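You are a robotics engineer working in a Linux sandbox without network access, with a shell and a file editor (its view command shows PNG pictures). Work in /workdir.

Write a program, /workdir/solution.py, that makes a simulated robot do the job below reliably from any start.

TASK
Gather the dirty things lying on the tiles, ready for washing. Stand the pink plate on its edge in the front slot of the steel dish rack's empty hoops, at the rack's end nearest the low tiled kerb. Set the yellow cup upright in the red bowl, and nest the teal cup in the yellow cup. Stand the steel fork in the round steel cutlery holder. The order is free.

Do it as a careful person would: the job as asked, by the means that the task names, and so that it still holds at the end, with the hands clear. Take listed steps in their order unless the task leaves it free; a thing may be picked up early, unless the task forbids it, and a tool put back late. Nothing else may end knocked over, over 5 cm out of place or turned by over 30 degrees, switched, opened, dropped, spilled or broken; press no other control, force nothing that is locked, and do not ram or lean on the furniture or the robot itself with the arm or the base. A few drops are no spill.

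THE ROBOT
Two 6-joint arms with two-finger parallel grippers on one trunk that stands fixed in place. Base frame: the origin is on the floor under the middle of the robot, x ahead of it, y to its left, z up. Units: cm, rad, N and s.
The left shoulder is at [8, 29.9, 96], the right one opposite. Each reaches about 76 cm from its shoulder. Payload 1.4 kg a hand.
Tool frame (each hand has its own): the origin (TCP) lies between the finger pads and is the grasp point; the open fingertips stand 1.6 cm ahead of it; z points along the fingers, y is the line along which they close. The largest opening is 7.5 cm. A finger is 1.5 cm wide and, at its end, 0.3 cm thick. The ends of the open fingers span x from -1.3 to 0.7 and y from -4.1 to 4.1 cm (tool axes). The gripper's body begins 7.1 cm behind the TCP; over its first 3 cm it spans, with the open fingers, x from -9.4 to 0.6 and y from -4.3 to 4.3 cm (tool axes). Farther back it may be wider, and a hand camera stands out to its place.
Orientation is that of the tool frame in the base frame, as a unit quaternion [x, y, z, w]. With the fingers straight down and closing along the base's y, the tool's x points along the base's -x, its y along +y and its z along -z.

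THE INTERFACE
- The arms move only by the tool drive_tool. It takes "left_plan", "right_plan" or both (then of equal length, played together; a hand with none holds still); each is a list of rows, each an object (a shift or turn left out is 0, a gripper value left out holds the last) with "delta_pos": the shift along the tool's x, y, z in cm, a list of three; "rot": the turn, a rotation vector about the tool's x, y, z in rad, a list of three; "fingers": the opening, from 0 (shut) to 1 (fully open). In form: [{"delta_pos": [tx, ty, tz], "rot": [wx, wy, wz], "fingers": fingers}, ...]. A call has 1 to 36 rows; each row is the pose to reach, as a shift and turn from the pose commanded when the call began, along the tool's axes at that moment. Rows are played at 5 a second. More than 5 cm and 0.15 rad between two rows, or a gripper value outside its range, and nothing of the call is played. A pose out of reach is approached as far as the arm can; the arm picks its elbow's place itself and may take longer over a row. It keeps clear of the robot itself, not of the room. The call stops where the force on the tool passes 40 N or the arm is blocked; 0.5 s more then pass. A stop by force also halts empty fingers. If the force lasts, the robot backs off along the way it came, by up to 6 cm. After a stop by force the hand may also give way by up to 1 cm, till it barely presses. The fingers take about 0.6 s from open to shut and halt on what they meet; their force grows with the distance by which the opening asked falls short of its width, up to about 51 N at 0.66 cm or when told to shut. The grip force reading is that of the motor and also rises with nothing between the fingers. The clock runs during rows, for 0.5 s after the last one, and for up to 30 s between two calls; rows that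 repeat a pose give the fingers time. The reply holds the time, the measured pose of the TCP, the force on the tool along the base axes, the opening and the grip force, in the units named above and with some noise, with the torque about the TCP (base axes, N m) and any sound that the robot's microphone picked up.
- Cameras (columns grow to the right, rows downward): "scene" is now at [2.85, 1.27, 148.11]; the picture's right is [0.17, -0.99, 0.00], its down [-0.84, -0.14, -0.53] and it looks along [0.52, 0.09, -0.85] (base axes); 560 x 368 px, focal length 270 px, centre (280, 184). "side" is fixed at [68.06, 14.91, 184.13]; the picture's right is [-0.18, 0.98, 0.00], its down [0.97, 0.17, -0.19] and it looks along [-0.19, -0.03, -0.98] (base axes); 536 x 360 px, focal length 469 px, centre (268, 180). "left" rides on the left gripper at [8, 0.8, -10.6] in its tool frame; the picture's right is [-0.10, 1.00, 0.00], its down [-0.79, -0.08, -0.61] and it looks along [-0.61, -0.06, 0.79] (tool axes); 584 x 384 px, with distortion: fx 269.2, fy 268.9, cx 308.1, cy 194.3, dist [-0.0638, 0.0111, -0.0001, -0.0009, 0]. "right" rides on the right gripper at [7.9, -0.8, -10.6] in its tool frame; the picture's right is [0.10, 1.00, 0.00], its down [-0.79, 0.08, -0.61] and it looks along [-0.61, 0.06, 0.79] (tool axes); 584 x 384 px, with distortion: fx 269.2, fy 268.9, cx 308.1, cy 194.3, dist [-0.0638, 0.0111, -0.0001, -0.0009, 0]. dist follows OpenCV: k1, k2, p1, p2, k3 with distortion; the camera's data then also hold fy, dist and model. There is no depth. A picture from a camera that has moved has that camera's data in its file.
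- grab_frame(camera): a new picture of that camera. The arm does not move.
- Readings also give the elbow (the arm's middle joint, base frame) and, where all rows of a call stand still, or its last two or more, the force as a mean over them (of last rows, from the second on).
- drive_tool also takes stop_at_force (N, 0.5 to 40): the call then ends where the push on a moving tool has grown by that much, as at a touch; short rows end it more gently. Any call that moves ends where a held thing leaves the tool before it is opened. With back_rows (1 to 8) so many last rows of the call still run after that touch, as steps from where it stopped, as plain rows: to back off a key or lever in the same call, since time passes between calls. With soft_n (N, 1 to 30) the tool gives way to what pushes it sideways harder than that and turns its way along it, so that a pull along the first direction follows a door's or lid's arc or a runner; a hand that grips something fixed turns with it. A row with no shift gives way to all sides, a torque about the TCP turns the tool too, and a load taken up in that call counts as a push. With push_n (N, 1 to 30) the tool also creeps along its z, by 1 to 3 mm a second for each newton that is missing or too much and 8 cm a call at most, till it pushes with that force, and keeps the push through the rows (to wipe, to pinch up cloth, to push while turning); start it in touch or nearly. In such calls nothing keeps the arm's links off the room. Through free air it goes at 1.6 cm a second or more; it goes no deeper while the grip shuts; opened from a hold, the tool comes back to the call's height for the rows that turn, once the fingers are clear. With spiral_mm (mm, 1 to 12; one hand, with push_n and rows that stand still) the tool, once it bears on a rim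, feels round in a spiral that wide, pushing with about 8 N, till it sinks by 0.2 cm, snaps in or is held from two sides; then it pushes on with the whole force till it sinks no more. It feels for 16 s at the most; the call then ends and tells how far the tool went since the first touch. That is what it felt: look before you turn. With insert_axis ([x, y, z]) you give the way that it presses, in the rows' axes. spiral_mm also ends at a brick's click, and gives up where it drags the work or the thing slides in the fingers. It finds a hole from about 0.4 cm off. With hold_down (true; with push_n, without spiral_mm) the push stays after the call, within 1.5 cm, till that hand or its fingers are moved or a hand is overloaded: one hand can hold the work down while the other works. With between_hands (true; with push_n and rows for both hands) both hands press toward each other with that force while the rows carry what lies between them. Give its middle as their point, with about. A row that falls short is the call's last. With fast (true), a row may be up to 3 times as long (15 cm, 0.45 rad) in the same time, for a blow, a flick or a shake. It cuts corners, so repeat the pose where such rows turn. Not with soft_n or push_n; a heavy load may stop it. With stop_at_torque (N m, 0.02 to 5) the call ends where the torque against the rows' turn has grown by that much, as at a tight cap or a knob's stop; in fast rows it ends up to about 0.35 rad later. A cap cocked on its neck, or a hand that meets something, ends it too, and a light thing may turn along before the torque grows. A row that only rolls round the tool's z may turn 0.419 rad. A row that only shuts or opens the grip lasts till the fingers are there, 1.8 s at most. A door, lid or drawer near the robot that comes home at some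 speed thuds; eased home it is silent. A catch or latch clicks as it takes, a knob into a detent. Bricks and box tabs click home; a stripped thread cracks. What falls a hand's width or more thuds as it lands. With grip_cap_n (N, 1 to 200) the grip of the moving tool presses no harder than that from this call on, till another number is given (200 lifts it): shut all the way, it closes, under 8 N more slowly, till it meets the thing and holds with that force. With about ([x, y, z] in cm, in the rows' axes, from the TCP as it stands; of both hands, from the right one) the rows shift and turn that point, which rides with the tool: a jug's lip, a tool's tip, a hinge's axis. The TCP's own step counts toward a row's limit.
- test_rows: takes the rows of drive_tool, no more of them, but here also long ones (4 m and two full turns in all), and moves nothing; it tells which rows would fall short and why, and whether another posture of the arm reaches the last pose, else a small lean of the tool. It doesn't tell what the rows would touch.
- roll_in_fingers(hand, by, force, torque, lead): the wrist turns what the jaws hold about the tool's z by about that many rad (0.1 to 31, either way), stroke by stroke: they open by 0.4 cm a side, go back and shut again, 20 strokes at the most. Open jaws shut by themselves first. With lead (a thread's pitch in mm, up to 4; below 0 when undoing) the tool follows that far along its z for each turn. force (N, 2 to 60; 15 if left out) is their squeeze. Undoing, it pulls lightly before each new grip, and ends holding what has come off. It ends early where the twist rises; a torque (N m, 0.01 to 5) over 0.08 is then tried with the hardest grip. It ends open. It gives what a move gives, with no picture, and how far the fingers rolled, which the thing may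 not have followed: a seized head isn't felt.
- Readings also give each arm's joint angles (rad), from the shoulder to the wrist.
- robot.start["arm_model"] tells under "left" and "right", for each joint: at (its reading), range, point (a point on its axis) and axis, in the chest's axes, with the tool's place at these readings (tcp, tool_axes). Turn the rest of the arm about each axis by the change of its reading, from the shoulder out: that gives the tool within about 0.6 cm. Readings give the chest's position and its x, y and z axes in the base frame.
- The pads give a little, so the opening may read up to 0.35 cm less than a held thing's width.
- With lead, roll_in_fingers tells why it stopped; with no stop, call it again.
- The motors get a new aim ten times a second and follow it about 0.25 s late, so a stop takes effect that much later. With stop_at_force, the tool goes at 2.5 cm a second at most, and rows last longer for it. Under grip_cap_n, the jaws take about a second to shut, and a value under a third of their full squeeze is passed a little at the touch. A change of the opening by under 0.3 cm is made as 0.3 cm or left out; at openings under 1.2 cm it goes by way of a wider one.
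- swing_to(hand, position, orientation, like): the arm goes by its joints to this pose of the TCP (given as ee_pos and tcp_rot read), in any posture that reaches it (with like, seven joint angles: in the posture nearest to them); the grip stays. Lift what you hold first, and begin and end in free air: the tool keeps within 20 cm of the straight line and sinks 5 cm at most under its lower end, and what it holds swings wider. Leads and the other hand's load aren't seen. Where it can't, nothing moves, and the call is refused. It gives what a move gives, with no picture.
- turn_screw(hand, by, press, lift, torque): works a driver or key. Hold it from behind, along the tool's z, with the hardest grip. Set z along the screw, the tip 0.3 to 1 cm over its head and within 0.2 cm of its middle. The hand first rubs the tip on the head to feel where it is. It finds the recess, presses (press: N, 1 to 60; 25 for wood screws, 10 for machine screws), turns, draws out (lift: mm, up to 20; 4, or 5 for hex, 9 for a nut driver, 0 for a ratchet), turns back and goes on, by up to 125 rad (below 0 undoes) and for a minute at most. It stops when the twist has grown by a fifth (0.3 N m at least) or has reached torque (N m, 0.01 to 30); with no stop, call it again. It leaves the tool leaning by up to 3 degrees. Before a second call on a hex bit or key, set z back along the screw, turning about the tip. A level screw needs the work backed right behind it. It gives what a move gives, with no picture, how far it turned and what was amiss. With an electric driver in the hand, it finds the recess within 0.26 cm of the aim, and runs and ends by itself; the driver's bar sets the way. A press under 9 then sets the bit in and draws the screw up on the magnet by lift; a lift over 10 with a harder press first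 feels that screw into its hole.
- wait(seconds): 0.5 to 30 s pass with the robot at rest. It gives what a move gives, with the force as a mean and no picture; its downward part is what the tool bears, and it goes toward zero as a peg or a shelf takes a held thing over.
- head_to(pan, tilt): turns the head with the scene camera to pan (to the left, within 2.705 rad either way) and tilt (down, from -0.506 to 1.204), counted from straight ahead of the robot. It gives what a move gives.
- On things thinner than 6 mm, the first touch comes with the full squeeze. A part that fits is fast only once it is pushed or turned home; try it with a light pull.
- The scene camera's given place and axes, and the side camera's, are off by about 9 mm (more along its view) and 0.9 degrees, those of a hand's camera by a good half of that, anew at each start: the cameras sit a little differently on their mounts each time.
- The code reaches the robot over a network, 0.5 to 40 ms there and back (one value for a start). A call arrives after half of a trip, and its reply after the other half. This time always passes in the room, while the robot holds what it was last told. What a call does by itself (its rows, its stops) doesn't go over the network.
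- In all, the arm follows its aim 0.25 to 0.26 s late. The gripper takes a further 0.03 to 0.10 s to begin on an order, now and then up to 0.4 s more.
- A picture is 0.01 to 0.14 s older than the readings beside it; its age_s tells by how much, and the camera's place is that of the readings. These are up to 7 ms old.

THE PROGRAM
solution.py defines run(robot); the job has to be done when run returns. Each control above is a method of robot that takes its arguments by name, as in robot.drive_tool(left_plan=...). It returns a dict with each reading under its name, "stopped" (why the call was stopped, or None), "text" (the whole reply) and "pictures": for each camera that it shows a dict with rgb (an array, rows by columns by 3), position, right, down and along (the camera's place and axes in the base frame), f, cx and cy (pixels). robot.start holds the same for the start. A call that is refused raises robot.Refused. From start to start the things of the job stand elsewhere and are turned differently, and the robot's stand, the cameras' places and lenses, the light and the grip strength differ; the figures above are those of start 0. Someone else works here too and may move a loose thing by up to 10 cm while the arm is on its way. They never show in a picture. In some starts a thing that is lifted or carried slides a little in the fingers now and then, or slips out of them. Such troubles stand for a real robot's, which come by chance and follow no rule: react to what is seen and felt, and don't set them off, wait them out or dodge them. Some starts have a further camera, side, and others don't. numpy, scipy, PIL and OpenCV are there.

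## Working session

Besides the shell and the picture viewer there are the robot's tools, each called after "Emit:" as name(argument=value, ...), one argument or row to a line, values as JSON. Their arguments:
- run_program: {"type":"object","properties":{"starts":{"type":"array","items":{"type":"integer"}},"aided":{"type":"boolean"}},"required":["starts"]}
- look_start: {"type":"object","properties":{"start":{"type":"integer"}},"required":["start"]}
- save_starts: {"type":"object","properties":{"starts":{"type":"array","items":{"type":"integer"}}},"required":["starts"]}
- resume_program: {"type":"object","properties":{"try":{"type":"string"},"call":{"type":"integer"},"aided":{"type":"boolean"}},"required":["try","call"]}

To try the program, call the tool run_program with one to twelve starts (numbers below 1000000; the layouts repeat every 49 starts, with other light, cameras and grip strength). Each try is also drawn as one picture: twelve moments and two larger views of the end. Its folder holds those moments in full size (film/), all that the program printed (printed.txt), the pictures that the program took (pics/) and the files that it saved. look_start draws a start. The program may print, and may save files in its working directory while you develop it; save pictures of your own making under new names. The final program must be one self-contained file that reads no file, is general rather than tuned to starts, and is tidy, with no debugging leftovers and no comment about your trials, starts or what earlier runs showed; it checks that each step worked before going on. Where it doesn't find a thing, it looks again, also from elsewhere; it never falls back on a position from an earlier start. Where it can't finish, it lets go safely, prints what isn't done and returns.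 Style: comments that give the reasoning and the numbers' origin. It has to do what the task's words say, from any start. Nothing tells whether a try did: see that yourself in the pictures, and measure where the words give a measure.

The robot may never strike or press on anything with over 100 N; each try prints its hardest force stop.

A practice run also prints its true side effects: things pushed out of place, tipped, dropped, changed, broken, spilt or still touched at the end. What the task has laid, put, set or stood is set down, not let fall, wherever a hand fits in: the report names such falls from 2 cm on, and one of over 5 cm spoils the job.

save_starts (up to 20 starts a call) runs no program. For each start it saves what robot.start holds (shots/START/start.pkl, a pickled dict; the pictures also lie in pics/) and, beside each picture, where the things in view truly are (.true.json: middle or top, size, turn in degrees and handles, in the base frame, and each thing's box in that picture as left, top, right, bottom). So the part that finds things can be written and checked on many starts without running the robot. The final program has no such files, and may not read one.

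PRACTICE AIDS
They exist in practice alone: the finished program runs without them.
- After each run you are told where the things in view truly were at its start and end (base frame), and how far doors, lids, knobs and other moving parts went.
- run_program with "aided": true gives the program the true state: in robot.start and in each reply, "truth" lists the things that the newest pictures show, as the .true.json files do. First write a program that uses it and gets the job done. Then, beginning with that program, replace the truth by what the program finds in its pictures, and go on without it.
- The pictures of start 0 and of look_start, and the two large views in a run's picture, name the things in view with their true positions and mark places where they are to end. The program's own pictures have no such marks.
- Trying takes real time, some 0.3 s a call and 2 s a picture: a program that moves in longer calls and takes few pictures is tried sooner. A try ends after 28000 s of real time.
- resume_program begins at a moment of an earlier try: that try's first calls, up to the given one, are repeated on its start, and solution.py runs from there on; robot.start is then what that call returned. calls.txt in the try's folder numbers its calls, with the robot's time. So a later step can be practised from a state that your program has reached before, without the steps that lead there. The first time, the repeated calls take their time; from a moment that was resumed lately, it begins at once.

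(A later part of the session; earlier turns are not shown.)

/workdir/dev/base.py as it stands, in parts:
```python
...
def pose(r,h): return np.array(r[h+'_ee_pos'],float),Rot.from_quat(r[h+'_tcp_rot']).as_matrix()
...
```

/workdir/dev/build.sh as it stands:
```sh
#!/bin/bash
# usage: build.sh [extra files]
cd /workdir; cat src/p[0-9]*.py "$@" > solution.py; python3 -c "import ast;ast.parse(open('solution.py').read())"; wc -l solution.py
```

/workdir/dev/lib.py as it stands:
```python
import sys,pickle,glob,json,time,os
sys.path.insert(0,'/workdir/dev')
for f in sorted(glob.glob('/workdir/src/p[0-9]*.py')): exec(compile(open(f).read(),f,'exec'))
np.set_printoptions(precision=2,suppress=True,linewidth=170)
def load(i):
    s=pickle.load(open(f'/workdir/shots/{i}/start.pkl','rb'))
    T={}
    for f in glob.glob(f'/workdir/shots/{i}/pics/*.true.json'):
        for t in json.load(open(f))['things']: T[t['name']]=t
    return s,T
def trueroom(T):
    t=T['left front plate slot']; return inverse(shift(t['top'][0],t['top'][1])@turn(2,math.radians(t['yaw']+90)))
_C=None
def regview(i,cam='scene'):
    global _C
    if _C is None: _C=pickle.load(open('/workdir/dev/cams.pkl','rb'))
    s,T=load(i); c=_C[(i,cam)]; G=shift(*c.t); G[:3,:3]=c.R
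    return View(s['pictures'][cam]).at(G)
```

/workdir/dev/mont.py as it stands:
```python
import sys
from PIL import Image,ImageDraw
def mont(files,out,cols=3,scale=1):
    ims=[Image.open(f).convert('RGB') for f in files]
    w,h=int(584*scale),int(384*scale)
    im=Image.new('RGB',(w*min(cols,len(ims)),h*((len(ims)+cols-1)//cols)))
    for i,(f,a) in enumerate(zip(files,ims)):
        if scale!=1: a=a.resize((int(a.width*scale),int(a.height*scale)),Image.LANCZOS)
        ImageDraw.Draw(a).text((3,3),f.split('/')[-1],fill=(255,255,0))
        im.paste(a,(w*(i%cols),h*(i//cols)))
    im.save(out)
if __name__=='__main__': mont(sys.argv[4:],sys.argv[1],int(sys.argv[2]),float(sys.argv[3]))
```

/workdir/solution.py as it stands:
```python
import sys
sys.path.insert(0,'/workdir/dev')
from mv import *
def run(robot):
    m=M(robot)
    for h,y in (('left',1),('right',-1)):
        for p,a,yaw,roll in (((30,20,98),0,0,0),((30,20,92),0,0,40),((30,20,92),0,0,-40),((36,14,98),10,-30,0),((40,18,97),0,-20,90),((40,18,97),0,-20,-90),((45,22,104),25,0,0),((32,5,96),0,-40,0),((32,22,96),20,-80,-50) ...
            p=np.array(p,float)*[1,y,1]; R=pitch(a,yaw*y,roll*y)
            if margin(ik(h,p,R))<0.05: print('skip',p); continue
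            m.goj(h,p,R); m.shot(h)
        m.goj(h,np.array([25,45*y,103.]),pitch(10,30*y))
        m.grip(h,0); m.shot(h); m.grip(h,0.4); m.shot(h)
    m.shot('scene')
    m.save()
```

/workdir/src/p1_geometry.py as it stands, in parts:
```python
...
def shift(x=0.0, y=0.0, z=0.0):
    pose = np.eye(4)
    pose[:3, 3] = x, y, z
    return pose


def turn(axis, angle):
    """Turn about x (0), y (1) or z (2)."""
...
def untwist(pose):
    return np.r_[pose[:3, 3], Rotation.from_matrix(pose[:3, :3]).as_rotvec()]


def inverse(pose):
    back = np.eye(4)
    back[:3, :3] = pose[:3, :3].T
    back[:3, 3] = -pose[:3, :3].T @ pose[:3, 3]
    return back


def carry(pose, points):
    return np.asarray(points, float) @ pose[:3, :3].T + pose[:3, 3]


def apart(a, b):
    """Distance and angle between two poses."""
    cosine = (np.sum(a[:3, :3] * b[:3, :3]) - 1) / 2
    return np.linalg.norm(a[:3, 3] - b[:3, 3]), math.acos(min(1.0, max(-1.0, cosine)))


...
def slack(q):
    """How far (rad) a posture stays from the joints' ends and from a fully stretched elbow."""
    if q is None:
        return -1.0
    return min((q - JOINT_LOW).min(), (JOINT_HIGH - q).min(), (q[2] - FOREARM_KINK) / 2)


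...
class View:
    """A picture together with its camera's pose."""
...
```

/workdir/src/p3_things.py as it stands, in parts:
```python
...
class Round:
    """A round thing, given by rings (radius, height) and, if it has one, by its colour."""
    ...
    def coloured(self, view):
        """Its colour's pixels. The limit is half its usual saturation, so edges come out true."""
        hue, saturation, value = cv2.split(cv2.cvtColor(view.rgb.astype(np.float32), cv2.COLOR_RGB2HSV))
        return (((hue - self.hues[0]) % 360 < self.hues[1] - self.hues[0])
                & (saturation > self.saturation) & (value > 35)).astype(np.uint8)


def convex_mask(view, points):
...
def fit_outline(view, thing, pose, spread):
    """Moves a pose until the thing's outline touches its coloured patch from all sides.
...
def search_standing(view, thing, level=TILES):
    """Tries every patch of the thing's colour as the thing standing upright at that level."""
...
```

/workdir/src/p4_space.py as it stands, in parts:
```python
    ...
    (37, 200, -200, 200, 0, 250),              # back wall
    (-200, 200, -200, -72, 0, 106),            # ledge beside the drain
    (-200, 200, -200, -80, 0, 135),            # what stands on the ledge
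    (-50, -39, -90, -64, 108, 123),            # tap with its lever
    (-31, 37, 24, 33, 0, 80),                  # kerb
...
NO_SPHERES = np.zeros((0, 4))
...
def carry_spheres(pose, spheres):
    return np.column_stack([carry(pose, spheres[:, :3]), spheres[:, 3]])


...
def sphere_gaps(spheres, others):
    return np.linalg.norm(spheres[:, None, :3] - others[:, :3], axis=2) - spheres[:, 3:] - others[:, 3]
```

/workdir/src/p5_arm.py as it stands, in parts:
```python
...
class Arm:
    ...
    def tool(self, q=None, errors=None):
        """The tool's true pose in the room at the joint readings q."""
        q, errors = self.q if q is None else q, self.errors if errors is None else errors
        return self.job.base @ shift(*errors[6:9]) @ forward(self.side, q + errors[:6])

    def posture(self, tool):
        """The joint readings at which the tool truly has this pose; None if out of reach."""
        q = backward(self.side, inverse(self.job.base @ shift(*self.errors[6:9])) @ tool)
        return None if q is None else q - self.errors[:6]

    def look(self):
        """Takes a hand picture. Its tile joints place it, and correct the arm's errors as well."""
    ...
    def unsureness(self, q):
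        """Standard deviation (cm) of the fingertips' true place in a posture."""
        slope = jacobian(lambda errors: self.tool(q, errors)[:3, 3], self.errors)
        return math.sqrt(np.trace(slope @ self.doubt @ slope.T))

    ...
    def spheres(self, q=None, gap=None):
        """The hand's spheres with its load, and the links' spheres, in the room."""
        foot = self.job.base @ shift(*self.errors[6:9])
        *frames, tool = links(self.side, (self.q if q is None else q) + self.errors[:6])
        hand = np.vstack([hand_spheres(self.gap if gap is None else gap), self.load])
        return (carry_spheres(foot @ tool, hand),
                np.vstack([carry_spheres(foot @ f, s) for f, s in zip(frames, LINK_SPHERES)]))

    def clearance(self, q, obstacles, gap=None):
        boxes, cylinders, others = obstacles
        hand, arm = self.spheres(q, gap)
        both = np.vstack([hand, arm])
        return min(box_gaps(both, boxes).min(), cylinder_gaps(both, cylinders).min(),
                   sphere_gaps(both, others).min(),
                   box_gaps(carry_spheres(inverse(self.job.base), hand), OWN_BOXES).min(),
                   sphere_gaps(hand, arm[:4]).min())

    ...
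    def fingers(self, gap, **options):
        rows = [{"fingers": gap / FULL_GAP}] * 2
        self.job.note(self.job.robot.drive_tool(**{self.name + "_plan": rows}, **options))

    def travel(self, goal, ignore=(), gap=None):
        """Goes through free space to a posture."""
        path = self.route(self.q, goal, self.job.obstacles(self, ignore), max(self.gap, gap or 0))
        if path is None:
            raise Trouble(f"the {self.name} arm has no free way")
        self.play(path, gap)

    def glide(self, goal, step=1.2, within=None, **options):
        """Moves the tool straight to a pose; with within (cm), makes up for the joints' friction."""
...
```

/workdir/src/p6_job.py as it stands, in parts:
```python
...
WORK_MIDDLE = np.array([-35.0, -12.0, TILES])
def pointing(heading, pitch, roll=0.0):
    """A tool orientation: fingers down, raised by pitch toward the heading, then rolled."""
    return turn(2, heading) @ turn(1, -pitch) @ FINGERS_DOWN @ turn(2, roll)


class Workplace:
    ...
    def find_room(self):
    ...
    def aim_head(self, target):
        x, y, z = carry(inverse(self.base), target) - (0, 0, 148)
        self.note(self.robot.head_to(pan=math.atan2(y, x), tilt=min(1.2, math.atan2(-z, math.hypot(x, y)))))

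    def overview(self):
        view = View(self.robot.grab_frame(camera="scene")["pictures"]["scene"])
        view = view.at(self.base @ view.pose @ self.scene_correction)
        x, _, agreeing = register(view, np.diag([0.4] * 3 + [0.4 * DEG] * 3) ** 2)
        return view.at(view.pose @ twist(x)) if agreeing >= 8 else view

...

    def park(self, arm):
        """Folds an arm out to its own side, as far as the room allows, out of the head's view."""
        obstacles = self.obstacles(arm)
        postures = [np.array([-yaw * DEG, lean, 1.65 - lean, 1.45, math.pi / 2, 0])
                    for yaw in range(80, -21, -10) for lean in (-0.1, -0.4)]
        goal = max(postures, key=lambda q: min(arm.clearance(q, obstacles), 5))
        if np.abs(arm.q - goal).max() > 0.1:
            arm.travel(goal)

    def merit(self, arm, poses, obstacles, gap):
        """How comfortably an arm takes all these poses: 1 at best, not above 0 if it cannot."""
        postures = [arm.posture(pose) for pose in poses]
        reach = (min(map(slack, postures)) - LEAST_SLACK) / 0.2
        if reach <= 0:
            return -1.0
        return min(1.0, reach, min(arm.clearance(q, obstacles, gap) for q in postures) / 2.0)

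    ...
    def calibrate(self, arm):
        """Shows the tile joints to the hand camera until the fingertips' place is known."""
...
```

View /workdir/m0.png

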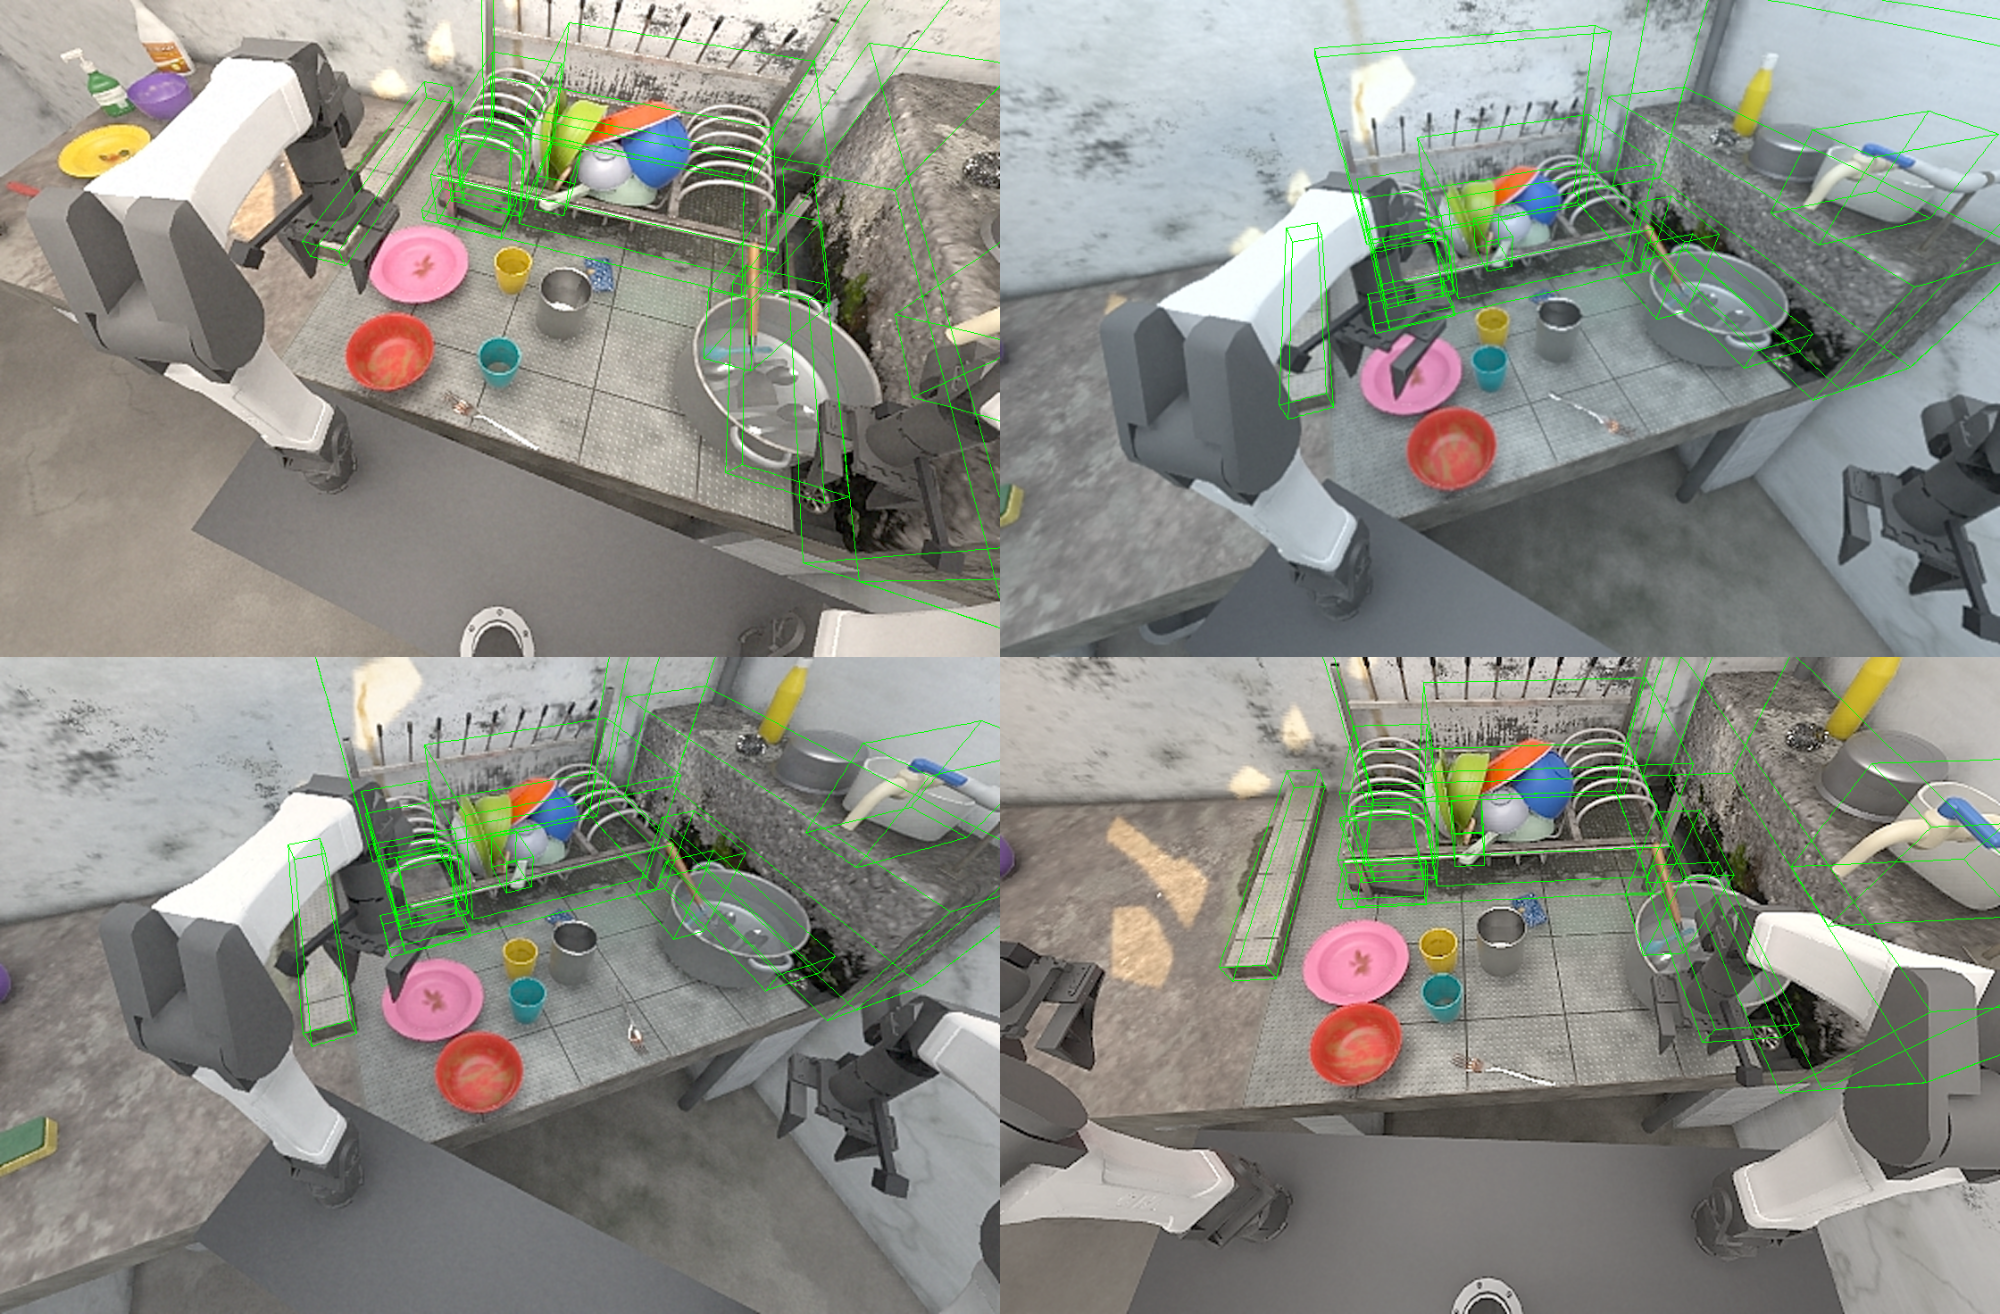

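```bash
cd /workdir/src; python3 - <<'EOF'
s=open('p4_space.py').read()
s=s.replace('''    (-200, 200, -200, -72, 0, 106),            # ledge beside the drain
    (-200, 200, -200, -80, 0, 135),            # what stands on the ledge
''','''    (-200, 200, -200, -95, 0, 250),            # side wall
    (-60, 37, -95, -72, 0, 106),               # ledge along it
    (-60, 37, -95, -80, 0, 135),               # what stands on the ledge
''')
open('p4_space.py','w').write(s)
s=open('p5_arm.py').read()
s=s.replace("sphere_gaps(hand, arm[:4]).min())","sphere_gaps(hand, arm[:4]).min() + 2)    # the arm's own shape is known better")
open('p5_arm.py','w').write(s)
s=open('p6_job.py').read()
a=s.index('    def park'); b=s.index('    def merit')
s=s[:a]+'''    def park(self, arm):
        """Folds an arm that is over the tiles out to its own side, as far as the room allows."""
        hand, _ = arm.spheres()
        if hand[:, 1].max() < -44 or hand[:, 1].min() > 40:
            return
        obstacles = self.obstacles(arm)
        postures = [np.array([-yaw * DEG, lean, 1.65 - lean, 1.45, math.pi / 2, 0])
                    for yaw in range(70, -21, -10) for lean in (-0.1, -0.3)]
        goal = max(postures, key=lambda q: min(arm.clearance(q, obstacles), 5))
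        if np.abs(arm.q - goal).max() > 0.1:
            arm.travel(goal)

'''+s[b:]
open('p6_job.py','w').write(s)
EOF
cat > ../dev/dbg.py <<'EOF'


# ---- experiment helpers ----
import pickle
np.set_printoptions(precision=2,suppress=True,linewidth=170)
_log=open('log.txt','w'); _views=[]
def log(*a): print(*a,file=_log,flush=True)
def desc(P):
    return f"{P[:3,3]} z-axis {P[:3,2]} tilt {math.degrees(math.acos(max(-1,min(1,P[2,2])))):.1f}"
_look=Arm.look
def _look2(self):
    v=_look(self); _views.append((self.name,dict(v.__dict__),self.tool(),self.gap)); pickle.dump(_views,open('views.pkl','wb')); log('  look',len(_views)-1,self.name,'sd %.2f'%self.unsureness(self.q)); return v
Arm.look=_look2
_ov=Workplace.overview
def _ov2(self):
    v=_ov(self); _views.append(('scene',dict(v.__dict__),None,None)); pickle.dump(_views,open('views.pkl','wb')); log('  overview',len(_views)-1); return v
Workplace.overview=_ov2
_play=Arm.play
def _play2(self,path,*a,**k):
    goal=self.tool(path[-1]); n=len(path)
    try: _play(self,path,*a,**k)
    finally:
        r=self.job.reading; T=self.tool()
        log(f"   t={r['t']:.1f} {self.name} {n} rows at",T[:3,3],'err',T[:3,3]-goal[:3,3],'%.1f deg'%(apart(T,goal)[1]/DEG),'F',np.array(r[self.name+'_force']),'gap',self.gap,r[self.name+'_grasp_force'],'slack %.2f'%slack(self.q),r['stopped'] or '',[l for l in r['text'].split('\n') if any(w in l.lower() for w in('reach','sound','heard','thud','micro','left the'))] or '')
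Arm.play=_play2
_fing=Arm.fingers
def _fing2(self,gap,**k):
    _fing(self,gap,**k); r=self.job.reading; log(f"   t={r['t']:.1f} fingers",gap,'->',self.gap,r[self.name+'_grasp_force'],self.tool()[:3,3],'F',np.array(r[self.name+'_force']),r['stopped'] or '',[l for l in r['text'].split('\n') if any(w in l.lower() for w in('sound','heard','thud','micro'))] or '')
Arm.fingers=_fing2
def truth(job,r=None):
    r=r or job.robot.grab_frame(camera='side'); T={t['name']:t for t in r['truth']}
    if not hasattr(job,'W'):
        t={t['name']:t for t in job.robot.start['truth']}['left front plate slot']; job.W=inverse(shift(t['top'][0],t['top'][1])@turn(2,math.radians(t['yaw']+90))); job.Wyaw=t['yaw']+90
    return {n:dict(c=carry(job.W,t['centre']),tilt=t.get('tilt'),yaw=t.get('yaw',0)-job.Wyaw,z=t.get('foot_top_z'),size=t.get('size')) for n,t in T.items() if 'centre' in t}
def tlog(job,*names):
    T=truth(job)
    for n in names: log('  TRUTH',n,T.get(n))
    return T
def setup(robot,cls=None):
    job=(cls or Workplace)(robot); v=job.find_room()
    for th in job.rounds[:4]: th.pose,_=search_standing(v,th)
    T=truth(job,robot.start)
    job.holder.pose=shift(*T['steel spoon holder']['c'][:2],75) if 'steel spoon holder' in T else shift(-30,-30,75)
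    for a in job.arms: job.park(a)
    job.aim_head(WORK_MIDDLE+(8,0,0)); v=job.overview(); T=truth(job)
    for th in job.rounds[:4]:
        th.pose,q=search_standing(v,th); log(th.name,th.pose[:2,3],'q %.2f'%q,'err',th.pose[:2,3]-T[th.name]['c'][:2])
    job.holder.pose=shift(*T['steel spoon holder']['c'][:2],75)
    return job,T
EOF
cat > ../dev/e_cup.py <<'EOF'

def cupgrip(azimuth,sense,pitch,z=7.2):
    return turn(2,azimuth)@shift(3.5,0,z)@turn(1,5*DEG)@pointing(sense*90*DEG,pitch)
def movecup(job,cup,target,level,ignore):
    best=[]
    seat=shift(*target.pose[:2,3],level)
    for arm in job.arms:
        o1,o2=job.obstacles(arm,[cup]),job.obstacles(arm,ignore+[cup])
        for sense,pitch in itertools.product((1,-1),(20,35,5)):
            def m(P,o,h): return max((job.merit(arm,[P@cupgrip(a*DEG,sense,pitch*DEG),shift(z=h)@P@cupgrip(a*DEG,sense,pitch*DEG)],o,4)+0.1*slack(arm.posture(P@cupgrip(a*DEG,sense,pitch*DEG))),a) for a in range(0,360,20))
            (m1,a1),(m2,a2)=m(cup.pose,o1,5),m(seat,o2,9)
            best.append((min(m1,m2)-abs(pitch-20)/200,arm.side,sense,pitch,a1,a2))
    s,side,sense,pitch,a1,a2=max(best); arm=job.arms[side<0]; log(cup.name,'plan',max(best))
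    job.park(job.arms[side>0]); job.calibrate(arm)
    g=cupgrip(a1*DEG,sense,pitch*DEG)
    arm.travel(arm.posture(shift(z=5)@cup.pose@g),gap=4)
    P,q=fit_outline(arm.look(),cup,cup.pose,SLIDING); log('refit',P[:3,3]-cup.pose[:3,3],q); cup.pose=P
    arm.glide(shift(z=3)@cup.pose@g,within=.3); arm.glide(cup.pose@g,within=.3)
    arm.fingers(0,grip_cap_n=25); tlog(job,cup.name)
    held=inverse(g)
    arm.glide(shift(z=4)@arm.tool())
    P,q=fit_outline(arm.look(),cup,arm.tool()@held,LOOSE); log('in hand',desc(P),q,untwist(inverse(held)@inverse(arm.tool())@P)); tlog(job,cup.name)
    held=inverse(arm.tool())@P; arm.load=carry_spheres(held,np.array([(0,0,2.4,2.9),(0,0,5.3,3.7)]))
    put=seat@turn(2,(a2-a1)*DEG)
    arm.travel(arm.posture(shift(z=10)@put@inverse(held)),[cup])
    v=arm.look(); P,q=fit_outline(v,cup,arm.tool()@held,LOOSE); log('in hand',desc(P),q,untwist(inverse(held)@inverse(arm.tool())@P)); tlog(job,cup.name); held=inverse(arm.tool())@P
    P,q=fit_outline(v,target,target.pose,SLIDING); log('target refit',P[:3,3]-target.pose[:3,3],q)
    arm.glide(shift(z=7)@put@inverse(held),within=.3); arm.glide(shift(z=1)@put@inverse(held),within=.3); tlog(job,cup.name)
    arm.glide(put@inverse(held)); tlog(job,cup.name); arm.look()
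    arm.fingers(2.5); tlog(job,cup.name); arm.load=NO_SPHERES
    arm.glide(shift(z=5)@arm.tool()); cup.pose=put
    P,q=fit_outline(arm.look(),cup,put,LOOSE); log('after',desc(P),q); tlog(job,cup.name,target.name)
    return arm
def run(robot):
    job,T=setup(robot)
    movecup(job,job.yellow,job.bowl,76,[job.bowl])
    arm=movecup(job,job.teal,job.yellow,79,[job.bowl,job.yellow])
    job.park(arm); job.overview()
EOF
../dev/build.sh dev/dbg.py dev/e_cup.py
```

```text
931 solution.py
```

Emit:
run_program(
  starts=[25],
  aided=true,
)

```text
start 25: the program ran to its end; ended at 62 s after 64 calls; force stops 0; side effects: dirty cup tipped; dirty cup tipped; picture: runs/006_start25/film.png
truly, at the start (base frame, cm): pink plate middle [52.6, 30.0, 76.7], turned -84.0 degrees; left front plate slot top [82.6, 26.3, 84.5], turned -84.0 degrees; yellow cup middle [53.9, 12.6, 79.0], turned -33.0 degrees; dirty bowl top [33.0, 25.0, 76.0], turned -84.0 degrees; teal cup middle [43.0, 10.7, 79.0], turned 13.0 degrees; dirty cup top [53.9, 12.6, 75.6], turned -33.0 degrees; fork middle [30.5, -1.2, 76.1], turned 79.0 degrees; spoon holder top [55.9, 0.1, 75.4], turned -170.0 degrees; big wash pot middle [53.4, -39.9, 81.3], turned -97.0 degrees; steel wok turner middle [61.8, -35.2, 85.1], turned -152.0 degrees; red bowl middle [33.0, 25.0, 78.2], turned -84.0 degrees; steel spoon holder middle [55.9, 0.1, 80.8], turned -170.0 degrees; blue tap lever middle [45.1, -51.7, 120.2], turned to 0.0 degrees (shut 0.0, open 90.0)
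truly, at the end (base frame, cm): pink plate middle [52.6, 30.0, 76.7], turned -84.0 degrees; left front plate slot top [82.6, 26.3, 84.5], turned -84.0 degrees; yellow cup middle [32.7, 23.6, 80.2], turned -151.0 degrees; teal cup middle [32.7, 27.7, 82.5], turned 140.0 degrees; dirty cup top [32.8, 20.7, 78.6], turned -151.0 degrees; fork middle [30.5, -1.2, 76.1], turned 79.0 degrees; spoon holder top [55.9, 0.1, 75.4], turned -170.0 degrees; big wash pot middle [53.4, -39.9, 81.3], turned -97.0 degrees; steel wok turner middle [61.8, -35.2, 85.1], turned -152.0 degrees; steel spoon holder middle [55.9, 0.1, 80.8], turned -170.0 degrees; red bowl middle [33.0, 25.0, 78.2], turned -84.0 degrees
truly, parts that move: blue tap lever turns from 0 (shut) to 90 (open) degrees: 0 at the start, 0 to 0 on the way, 0 at the end
```

```bash
cd /workdir/runs/006_start25; cat log.txt; cd /workdir; python3 dev/mont.py m0.png 3 1 $(ls runs/006_start25/pics/*_left.png | tail -12)
```

```text
   t=4.2 left 11 rows at [-67.59  28.56 102.07] err [ 0.04  0.14 -0.06] 0.6 deg F [1.8 0.2 0.9] gap 7.49 0.0 slack 0.08  
  overview 0
pink plate [-29.12   7.24] q 1.00 err [0.33 0.42]
red bowl [-49.28   4.13] q 0.67 err [0.19 0.24]
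yellow cup [-29.37 -10.34] q 0.90 err [0.6  0.28]
teal cup [-40.62 -11.05] q 0.81 err [0.4  0.33]
yellow cup plan (np.float64(1.0561460059981216), 1, -1, 20, 120, 40)
   t=10.5 left 21 rows at [-43.49  -9.11  94.14] err [0.01 0.14 0.07] 0.3 deg F [-5.3  2.3 -0.9] gap 7.49 0.1 slack 0.56  
  look 1 left sd 0.23
   t=13.5 left 10 rows at [-30.96  -7.55  87.43] err [ 0.16 -0.24  0.23] 0.4 deg F [-8.3  2.3 -1.2] gap 4.01 0.2 slack 0.45  
  look 2 left sd 0.20
refit [ 5.9  -0.28  0.  ] 0.05555555555555555
   t=15.5 left 6 rows at [-25.11  -7.5   85.63] err [0.11 0.09 0.43] 1.0 deg F [ 0.8 -0.8  0.3] gap 4.01 0.1 slack 0.15  
   t=16.3 left 1 rows at [-25.16  -7.55  85.14] err [ 0.06  0.04 -0.06] 0.4 deg F [ 2.2 -0.6  0.3] gap 4.01 0.1 slack 0.16  
   t=17.4 left 3 rows at [-25.24  -7.45  81.84] err [-0.01  0.14 -0.36] 0.6 deg F [ 3.8 -1.9  0.2] gap 4.01 0.1 slack 0.21  
   t=18.1 left 1 rows at [-25.46  -7.63  81.57] err [-0.24 -0.04 -0.63] 0.7 deg F [-11.1   3.    0.7] gap 4.01 0.1 slack 0.23  
   t=18.9 left 1 rows at [-25.29  -7.51  81.82] err [-0.07  0.08 -0.38] 0.4 deg F [-0.9  0.9 -1.8] gap 4.01 0.0 slack 0.23  
   t=19.6 left 1 rows at [-25.21  -7.56  82.11] err [ 0.01  0.03 -0.09] 0.1 deg F [ 6.5 -1.8 -1.3] gap 4.01 0.1 slack 0.22  
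   t=22.2 fingers 0 -> 0.5 24.9 [-25.17  -7.61  82.81] F [ 0.9 -0.3  0.1]  
  TRUTH yellow cup {'c': array([-22.51, -10.4 ,  79.8 ]), 'tilt': 6, 'yaw': -37.0, 'z': [75.4, 84.3], 'size': [7.4, 7.2, 8.0]}
   t=23.6 left 4 rows at [-25.04  -7.69  87.27] err [ 0.13 -0.07  0.46] 0.6 deg F [-7.8  1.8 -0.2] gap 0.5 25.0 slack 0.08  
  look 3 left sd 0.21
in hand [-23.02 -11.    81.67] z-axis [-0.1   0.08  0.99] tilt 7.7 0.041666666666666664 [ 0.12 -0.28  1.5  -0.08 -0.09 -0.  ]
  TRUTH yellow cup {'c': array([-21.84, -10.68,  83.9 ]), 'tilt': 6, 'yaw': -37.0, 'z': [79.5, 88.4], 'size': [7.4, 7.2, 8.0]}
   t=26.9 left 13 rows at [-46.62   6.11  91.77] err [ 0.1   0.16 -0.31] 0.7 deg F [ 5.4 -1.2  0.7] gap 0.5 24.9 slack 0.64  
  look 4 left sd 0.19
in hand [-49.3    4.19  85.51] z-axis [ 0.02 -0.01  1.  ] tilt 1.4 0.8055555555555556 [ 0.1  -0.11 -0.24 -0.01  0.01 -0.  ]
  TRUTH yellow cup {'c': array([-48.86,   3.93,  89.  ]), 'tilt': 1, 'yaw': -117.0, 'z': [84.9, 93.1], 'size': [7.4, 7.2, 8.0]}
target refit [-0.52 -0.18  0.  ] 0.19444444444444445
   t=28.2 left 3 rows at [-46.83   6.1   89.51] err [-0.11 -0.02  0.17] 0.2 deg F [2.3 0.1 1.2] gap 0.5 24.9 slack 0.76  
   t=29.9 left 6 rows at [-46.43   6.08  83.61] err [ 0.29 -0.04  0.27] 0.6 deg F [-0.5 -0.5  1.6] gap 0.5 25.0 slack 0.84  
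   t=30.7 left 1 rows at [-46.72   6.06  83.34] err [-0.01 -0.06  0.  ] 0.4 deg F [-0.1  0.   1.3] gap 0.5 25.0 slack 0.83  
  TRUTH yellow cup {'c': array([-48.97,   3.84,  80.6 ]), 'tilt': 2, 'yaw': -117.0, 'z': [76.4, 84.7], 'size': [7.4, 7.2, 8.0]}
   t=31.5 left 1 rows at [-46.66   6.12  82.8 ] err [ 0.05 -0.    0.46] 0.4 deg F [-1.9 -0.2  4.8] gap 0.5 25.7 slack 0.82  
  TRUTH yellow cup {'c': array([-48.97,   3.84,  80.  ]), 'tilt': 1, 'yaw': -117.0, 'z': [76.0, 84.1], 'size': [7.4, 7.2, 8.0]}
  look 5 left sd 0.20
   t=32.7 fingers 2.5 -> 2.52 0.0 [-46.9    6.08  82.26] F [ 0.1 -0.3  1.2]  
  TRUTH yellow cup {'c': array([-48.87,   3.83,  80.  ]), 'tilt': 0, 'yaw': -117.0, 'z': [76.0, 84.0], 'size': [7.4, 7.2, 8.0]}
   t=34.3 left 5 rows at [-47.18   6.13  86.54] err [-0.28  0.04 -0.72] 0.7 deg F [-0.4 -0.4 -1. ] gap 2.52 0.0 slack 0.85  
  look 6 left sd 0.16
after [-48.91   2.57  76.8 ] z-axis [-0.05  0.25  0.97] tilt 14.9 0.18055555555555555
  TRUTH yellow cup {'c': array([-48.87,   3.83,  80.  ]), 'tilt': 0, 'yaw': -117.0, 'z': [76.0, 84.0], 'size': [7.4, 7.2, 8.0]}
  TRUTH red bowl {'c': array([-49.46,   3.89,  78.2 ]), 'tilt': 0, 'yaw': -90.0, 'z': [75.0, 81.5], 'size': [15.8, 15.4, 6.5]}
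teal cup plan (np.float64(1.0808903424389278), 1, 1, 20, 180, 280)
   t=36.7 left 8 rows at [-43.95 -10.56  87.87] err [0.17 0.48 0.67] 1.1 deg F [-0.4 -0.4  0.1] gap 4.01 0.0 slack 0.75  
  look 7 left sd 0.12
refit [-0.39 -0.52  0.  ] 0.20833333333333334
   t=38.0 left 3 rows at [-44.06 -11.89  85.63] err [ 0.45 -0.32  0.43] 1.4 deg F [ 3.  -0.1  0.4] gap 4.01 0.1 slack 0.78  
   t=38.7 left 1 rows at [-44.5  -11.71  85.11] err [ 0.01 -0.14 -0.09] 0.3 deg F [1.  0.4 1.6] gap 4.01 0.1 slack 0.78  
   t=39.9 left 3 rows at [-44.64 -11.52  82.28] err [-0.13  0.05  0.08] 0.1 deg F [-1.   1.4  2.1] gap 4.01 0.1 slack 0.81  
   t=43.1 fingers 0 -> 0.48 24.1 [-44.74 -11.57  81.95] F [0.6 0.  1.1]  
  TRUTH teal cup {'c': array([-41.05, -11.67,  79.2 ]), 'tilt': 5, 'yaw': 3.0, 'z': [74.9, 83.6], 'size': [7.4, 7.2, 8.0]}
   t=44.5 left 4 rows at [-45.03 -11.28  85.01] err [-0.29  0.29 -0.95] 1.6 deg F [ 3.5 -1.5 -3. ] gap 0.48 23.9 slack 0.78  
  look 8 left sd 0.12
in hand [-41.34 -10.97  78.64] z-axis [-0.07 -0.02  1.  ] tilt 4.2 0.1527777777777778 [ 0.37  0.13  0.95 -0.   -0.1   0.  ]
  TRUTH teal cup {'c': array([-41.51, -11.32,  82.2 ]), 'tilt': 4, 'yaw': 3.0, 'z': [77.9, 86.5], 'size': [7.4, 7.2, 8.0]}
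   t=48.4 left 16 rows at [-48.5    0.65  96.02] err [ 0.07 -0.31  0.42] 1.3 deg F [-1.2 -1.  -1.7] gap 0.48 24.8 slack 0.55  
  look 9 left sd 0.11
in hand [-48.39   3.71  89.47] z-axis [-0.1   0.02  0.99] tilt 5.9 0.3194444444444444 [-0.14 -0.72  0.07 -0.09  0.02 -0.  ]
  TRUTH teal cup {'c': array([-48.54,   4.1 ,  93.  ]), 'tilt': 2, 'yaw': 101.0, 'z': [88.8, 97.1], 'size': [7.4, 7.2, 8.0]}
target refit [ 0.46 -0.37  0.  ] 0.20833333333333334
   t=49.7 left 3 rows at [-48.71   1.12  92.83] err [0.   0.18 0.33] 0.9 deg F [-3.2  0.1 -0.3] gap 0.48 24.5 slack 0.58  
   t=50.5 left 1 rows at [-48.87   1.01  92.34] err [-0.15  0.06 -0.16] 0.6 deg F [-0.3 -0.4  0.6] gap 0.48 24.0 slack 0.57  
   t=52.0 left 5 rows at [-48.43   0.96  87.38] err [0.28 0.01 0.89] 0.4 deg F [ 2.  -1.5  7.9] gap 0.5 25.0 slack 0.79  
   t=52.7 left 1 rows at [-48.45   0.9   87.34] err [ 0.27 -0.05  0.84] 0.7 deg F [ 2.1 -0.9 12.9] gap 0.5 26.1 slack 0.80  
   t=53.5 left 1 rows at [-48.39   0.87  87.32] err [ 0.32 -0.08  0.82] 1.3 deg F [-3.3  1.7 18.3] gap 0.53 26.7 slack 0.81  
   t=54.2 left 1 rows at [-48.37   0.87  87.27] err [ 0.35 -0.08  0.77] 1.3 deg F [-3.1 -0.2 22.4] gap 0.53 27.1 slack 0.81  
  TRUTH teal cup {'c': array([-48.69,   4.51,  84.5 ]), 'tilt': 5, 'yaw': 103.0, 'z': [80.1, 89.0], 'size': [7.4, 7.2, 8.0]}
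   t=55.7 left 2 rows at [-47.66   0.8   86.44] err [ 1.05 -0.15  0.94] 2.8 deg F [-3.5 -0.6 27.5] gap 0.7 28.0 slack 0.87  
  TRUTH teal cup {'c': array([-48.01,   4.34,  84.7 ]), 'tilt': 9, 'yaw': 104.0, 'z': [79.9, 89.5], 'size': [7.4, 7.2, 8.0]}
  look 10 left sd 0.10
   t=57.0 fingers 2.5 -> 2.5 0.0 [-48.66   0.92  83.5 ] F [ 1.2 -0.9  6.8]  
  TRUTH teal cup {'c': array([-48.32,   4.27,  84.6 ]), 'tilt': 6, 'yaw': 106.0, 'z': [80.0, 89.1], 'size': [7.4, 7.2, 8.0]}
   t=58.6 left 5 rows at [-49.88   1.19  86.76] err [-1.22  0.27 -1.74] 3.5 deg F [ 0.9 -0.7 -1.2] gap 2.5 0.0 slack 0.73  
  look 11 left sd 0.09
after [-48.82   4.7   80.85] z-axis [-0.08 -0.07  0.99] tilt 6.0 0.05555555555555555
  TRUTH teal cup {'c': array([-49.3 ,   4.48,  84.5 ]), 'tilt': 4, 'yaw': 107.0, 'z': [80.1, 88.9], 'size': [7.4, 7.2, 8.0]}
  TRUTH yellow cup {'c': array([-49.3 ,   4.48,  80.  ]), 'tilt': 0, 'yaw': -150.0, 'z': [76.0, 84.0], 'size': [7.4, 7.2, 8.0]}
   t=62.1 left 14 rows at [-68.07  31.75 101.66] err [-0.06 -0.22 -0.51] 1.4 deg F [ 0.2 -1.7 -2.9] gap 2.5 0.0 slack 0.09  
  overview 12
```

View /workdir/m0.png

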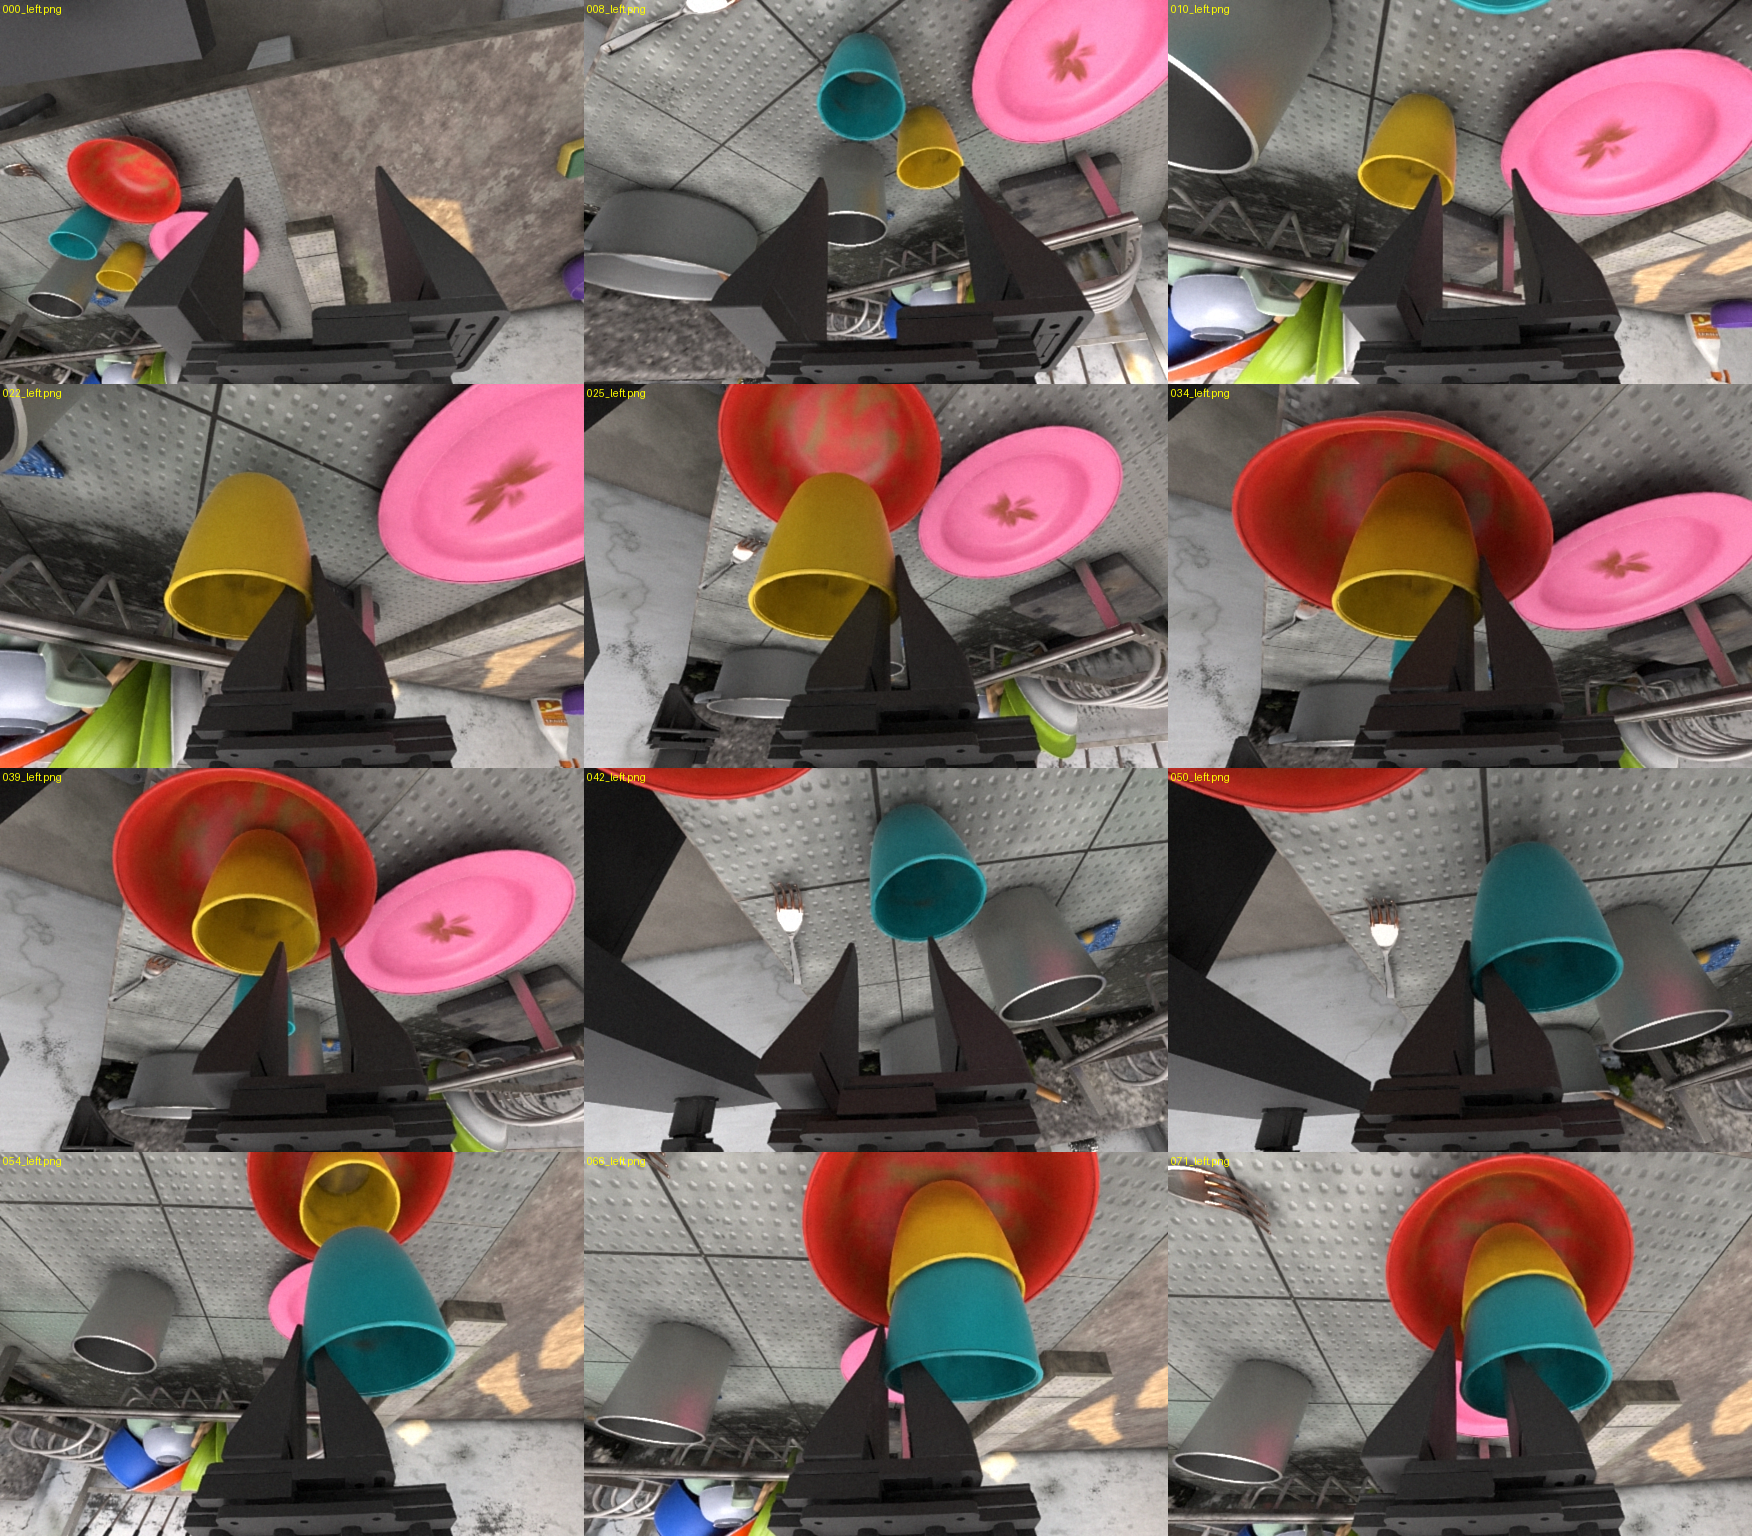

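```bash
cd /workdir/dev; cat >> lib.py <<'EOF'
def views(run):
    out=[]
    for n,d,T,g in pickle.load(open(f'/workdir/runs/{run}/views.pkl','rb')):
        v=View.__new__(View); v.__dict__=d; v.toolpose=T; v.gap=g; v.cam=n; out.append(v)
    return out
def mk():
    return dict(plate=Round("pink plate", PLATE_RINGS, (-55, -10), 0.24),bowl=Round("red bowl", BOWL_RINGS, (-10, 22), 0.45),yellow=Round("yellow cup", CUP_RINGS, (28, 65), 0.48),teal=Round("teal cup", CUP_RINGS, (160, 205), 0.4))
def overlay(v,items,text=''):
    im=v.rgb.copy()
    for th,P in items:
        if th.hues:
            cs,_=cv2.findContours(th.coloured(v),cv2.RETR_LIST,cv2.CHAIN_APPROX_NONE); cv2.drawContours(im,cs,-1,(0,0,255),1)
        if P is not None:
            cs,_=cv2.findContours(convex_mask(v,carry(P,th.points)),cv2.RETR_LIST,cv2.CHAIN_APPROX_NONE); cv2.drawContours(im,cs,-1,(0,255,0),1)
    cv2.putText(im,text,(5,15),0,.5,(255,255,0),1); return im
def sheet(ims,cols=3,out='/workdir/m0.png',size=(584,384)):
    ims=[cv2.resize(i,size) if i.shape[1::-1]!=size else i for i in ims]
    while len(ims)%cols: ims.append(ims[0]*0)
    cv2.imwrite(out,np.vstack([np.hstack(ims[k:k+cols]) for k in range(0,len(ims),cols)])[...,::-1])
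EOF
cat > t2.py <<'EOF'
from lib import *
V=views('006_start25'); T=mk(); ims=[]
for k,n,P,sp in ((2,'yellow',shift(-23,-10.4,75),SLIDING),(3,'yellow',shift(-22,-10.7,79.9),LOOSE),(6,'yellow',shift(-49,4,76),LOOSE),(7,'teal',shift(-41,-11,75),SLIDING),(8,'teal',shift(-41,-11,78),LOOSE),(4,'bowl',shift(-49.3,4,75),SLIDING)):
    Q,q=fit_outline(V[k],T[n],P,sp); print(Q[:3,3],q); ims.append(overlay(V[k],[(T[n],Q)]))
sheet(ims)
EOF
python3 t2.py
```

```text
[-23.47 -10.62  75.  ] 0.2361111111111111
[-23.02 -11.    81.67] 0.4027777777777778
[-48.91   2.57  76.8 ] 0.20833333333333334
[-41.01 -11.57  75.  ] 0.3472222222222222
[-41.34 -10.97  78.64] 0.1388888888888889
[-49.8    3.95  75.  ] 0.2222222222222222
```

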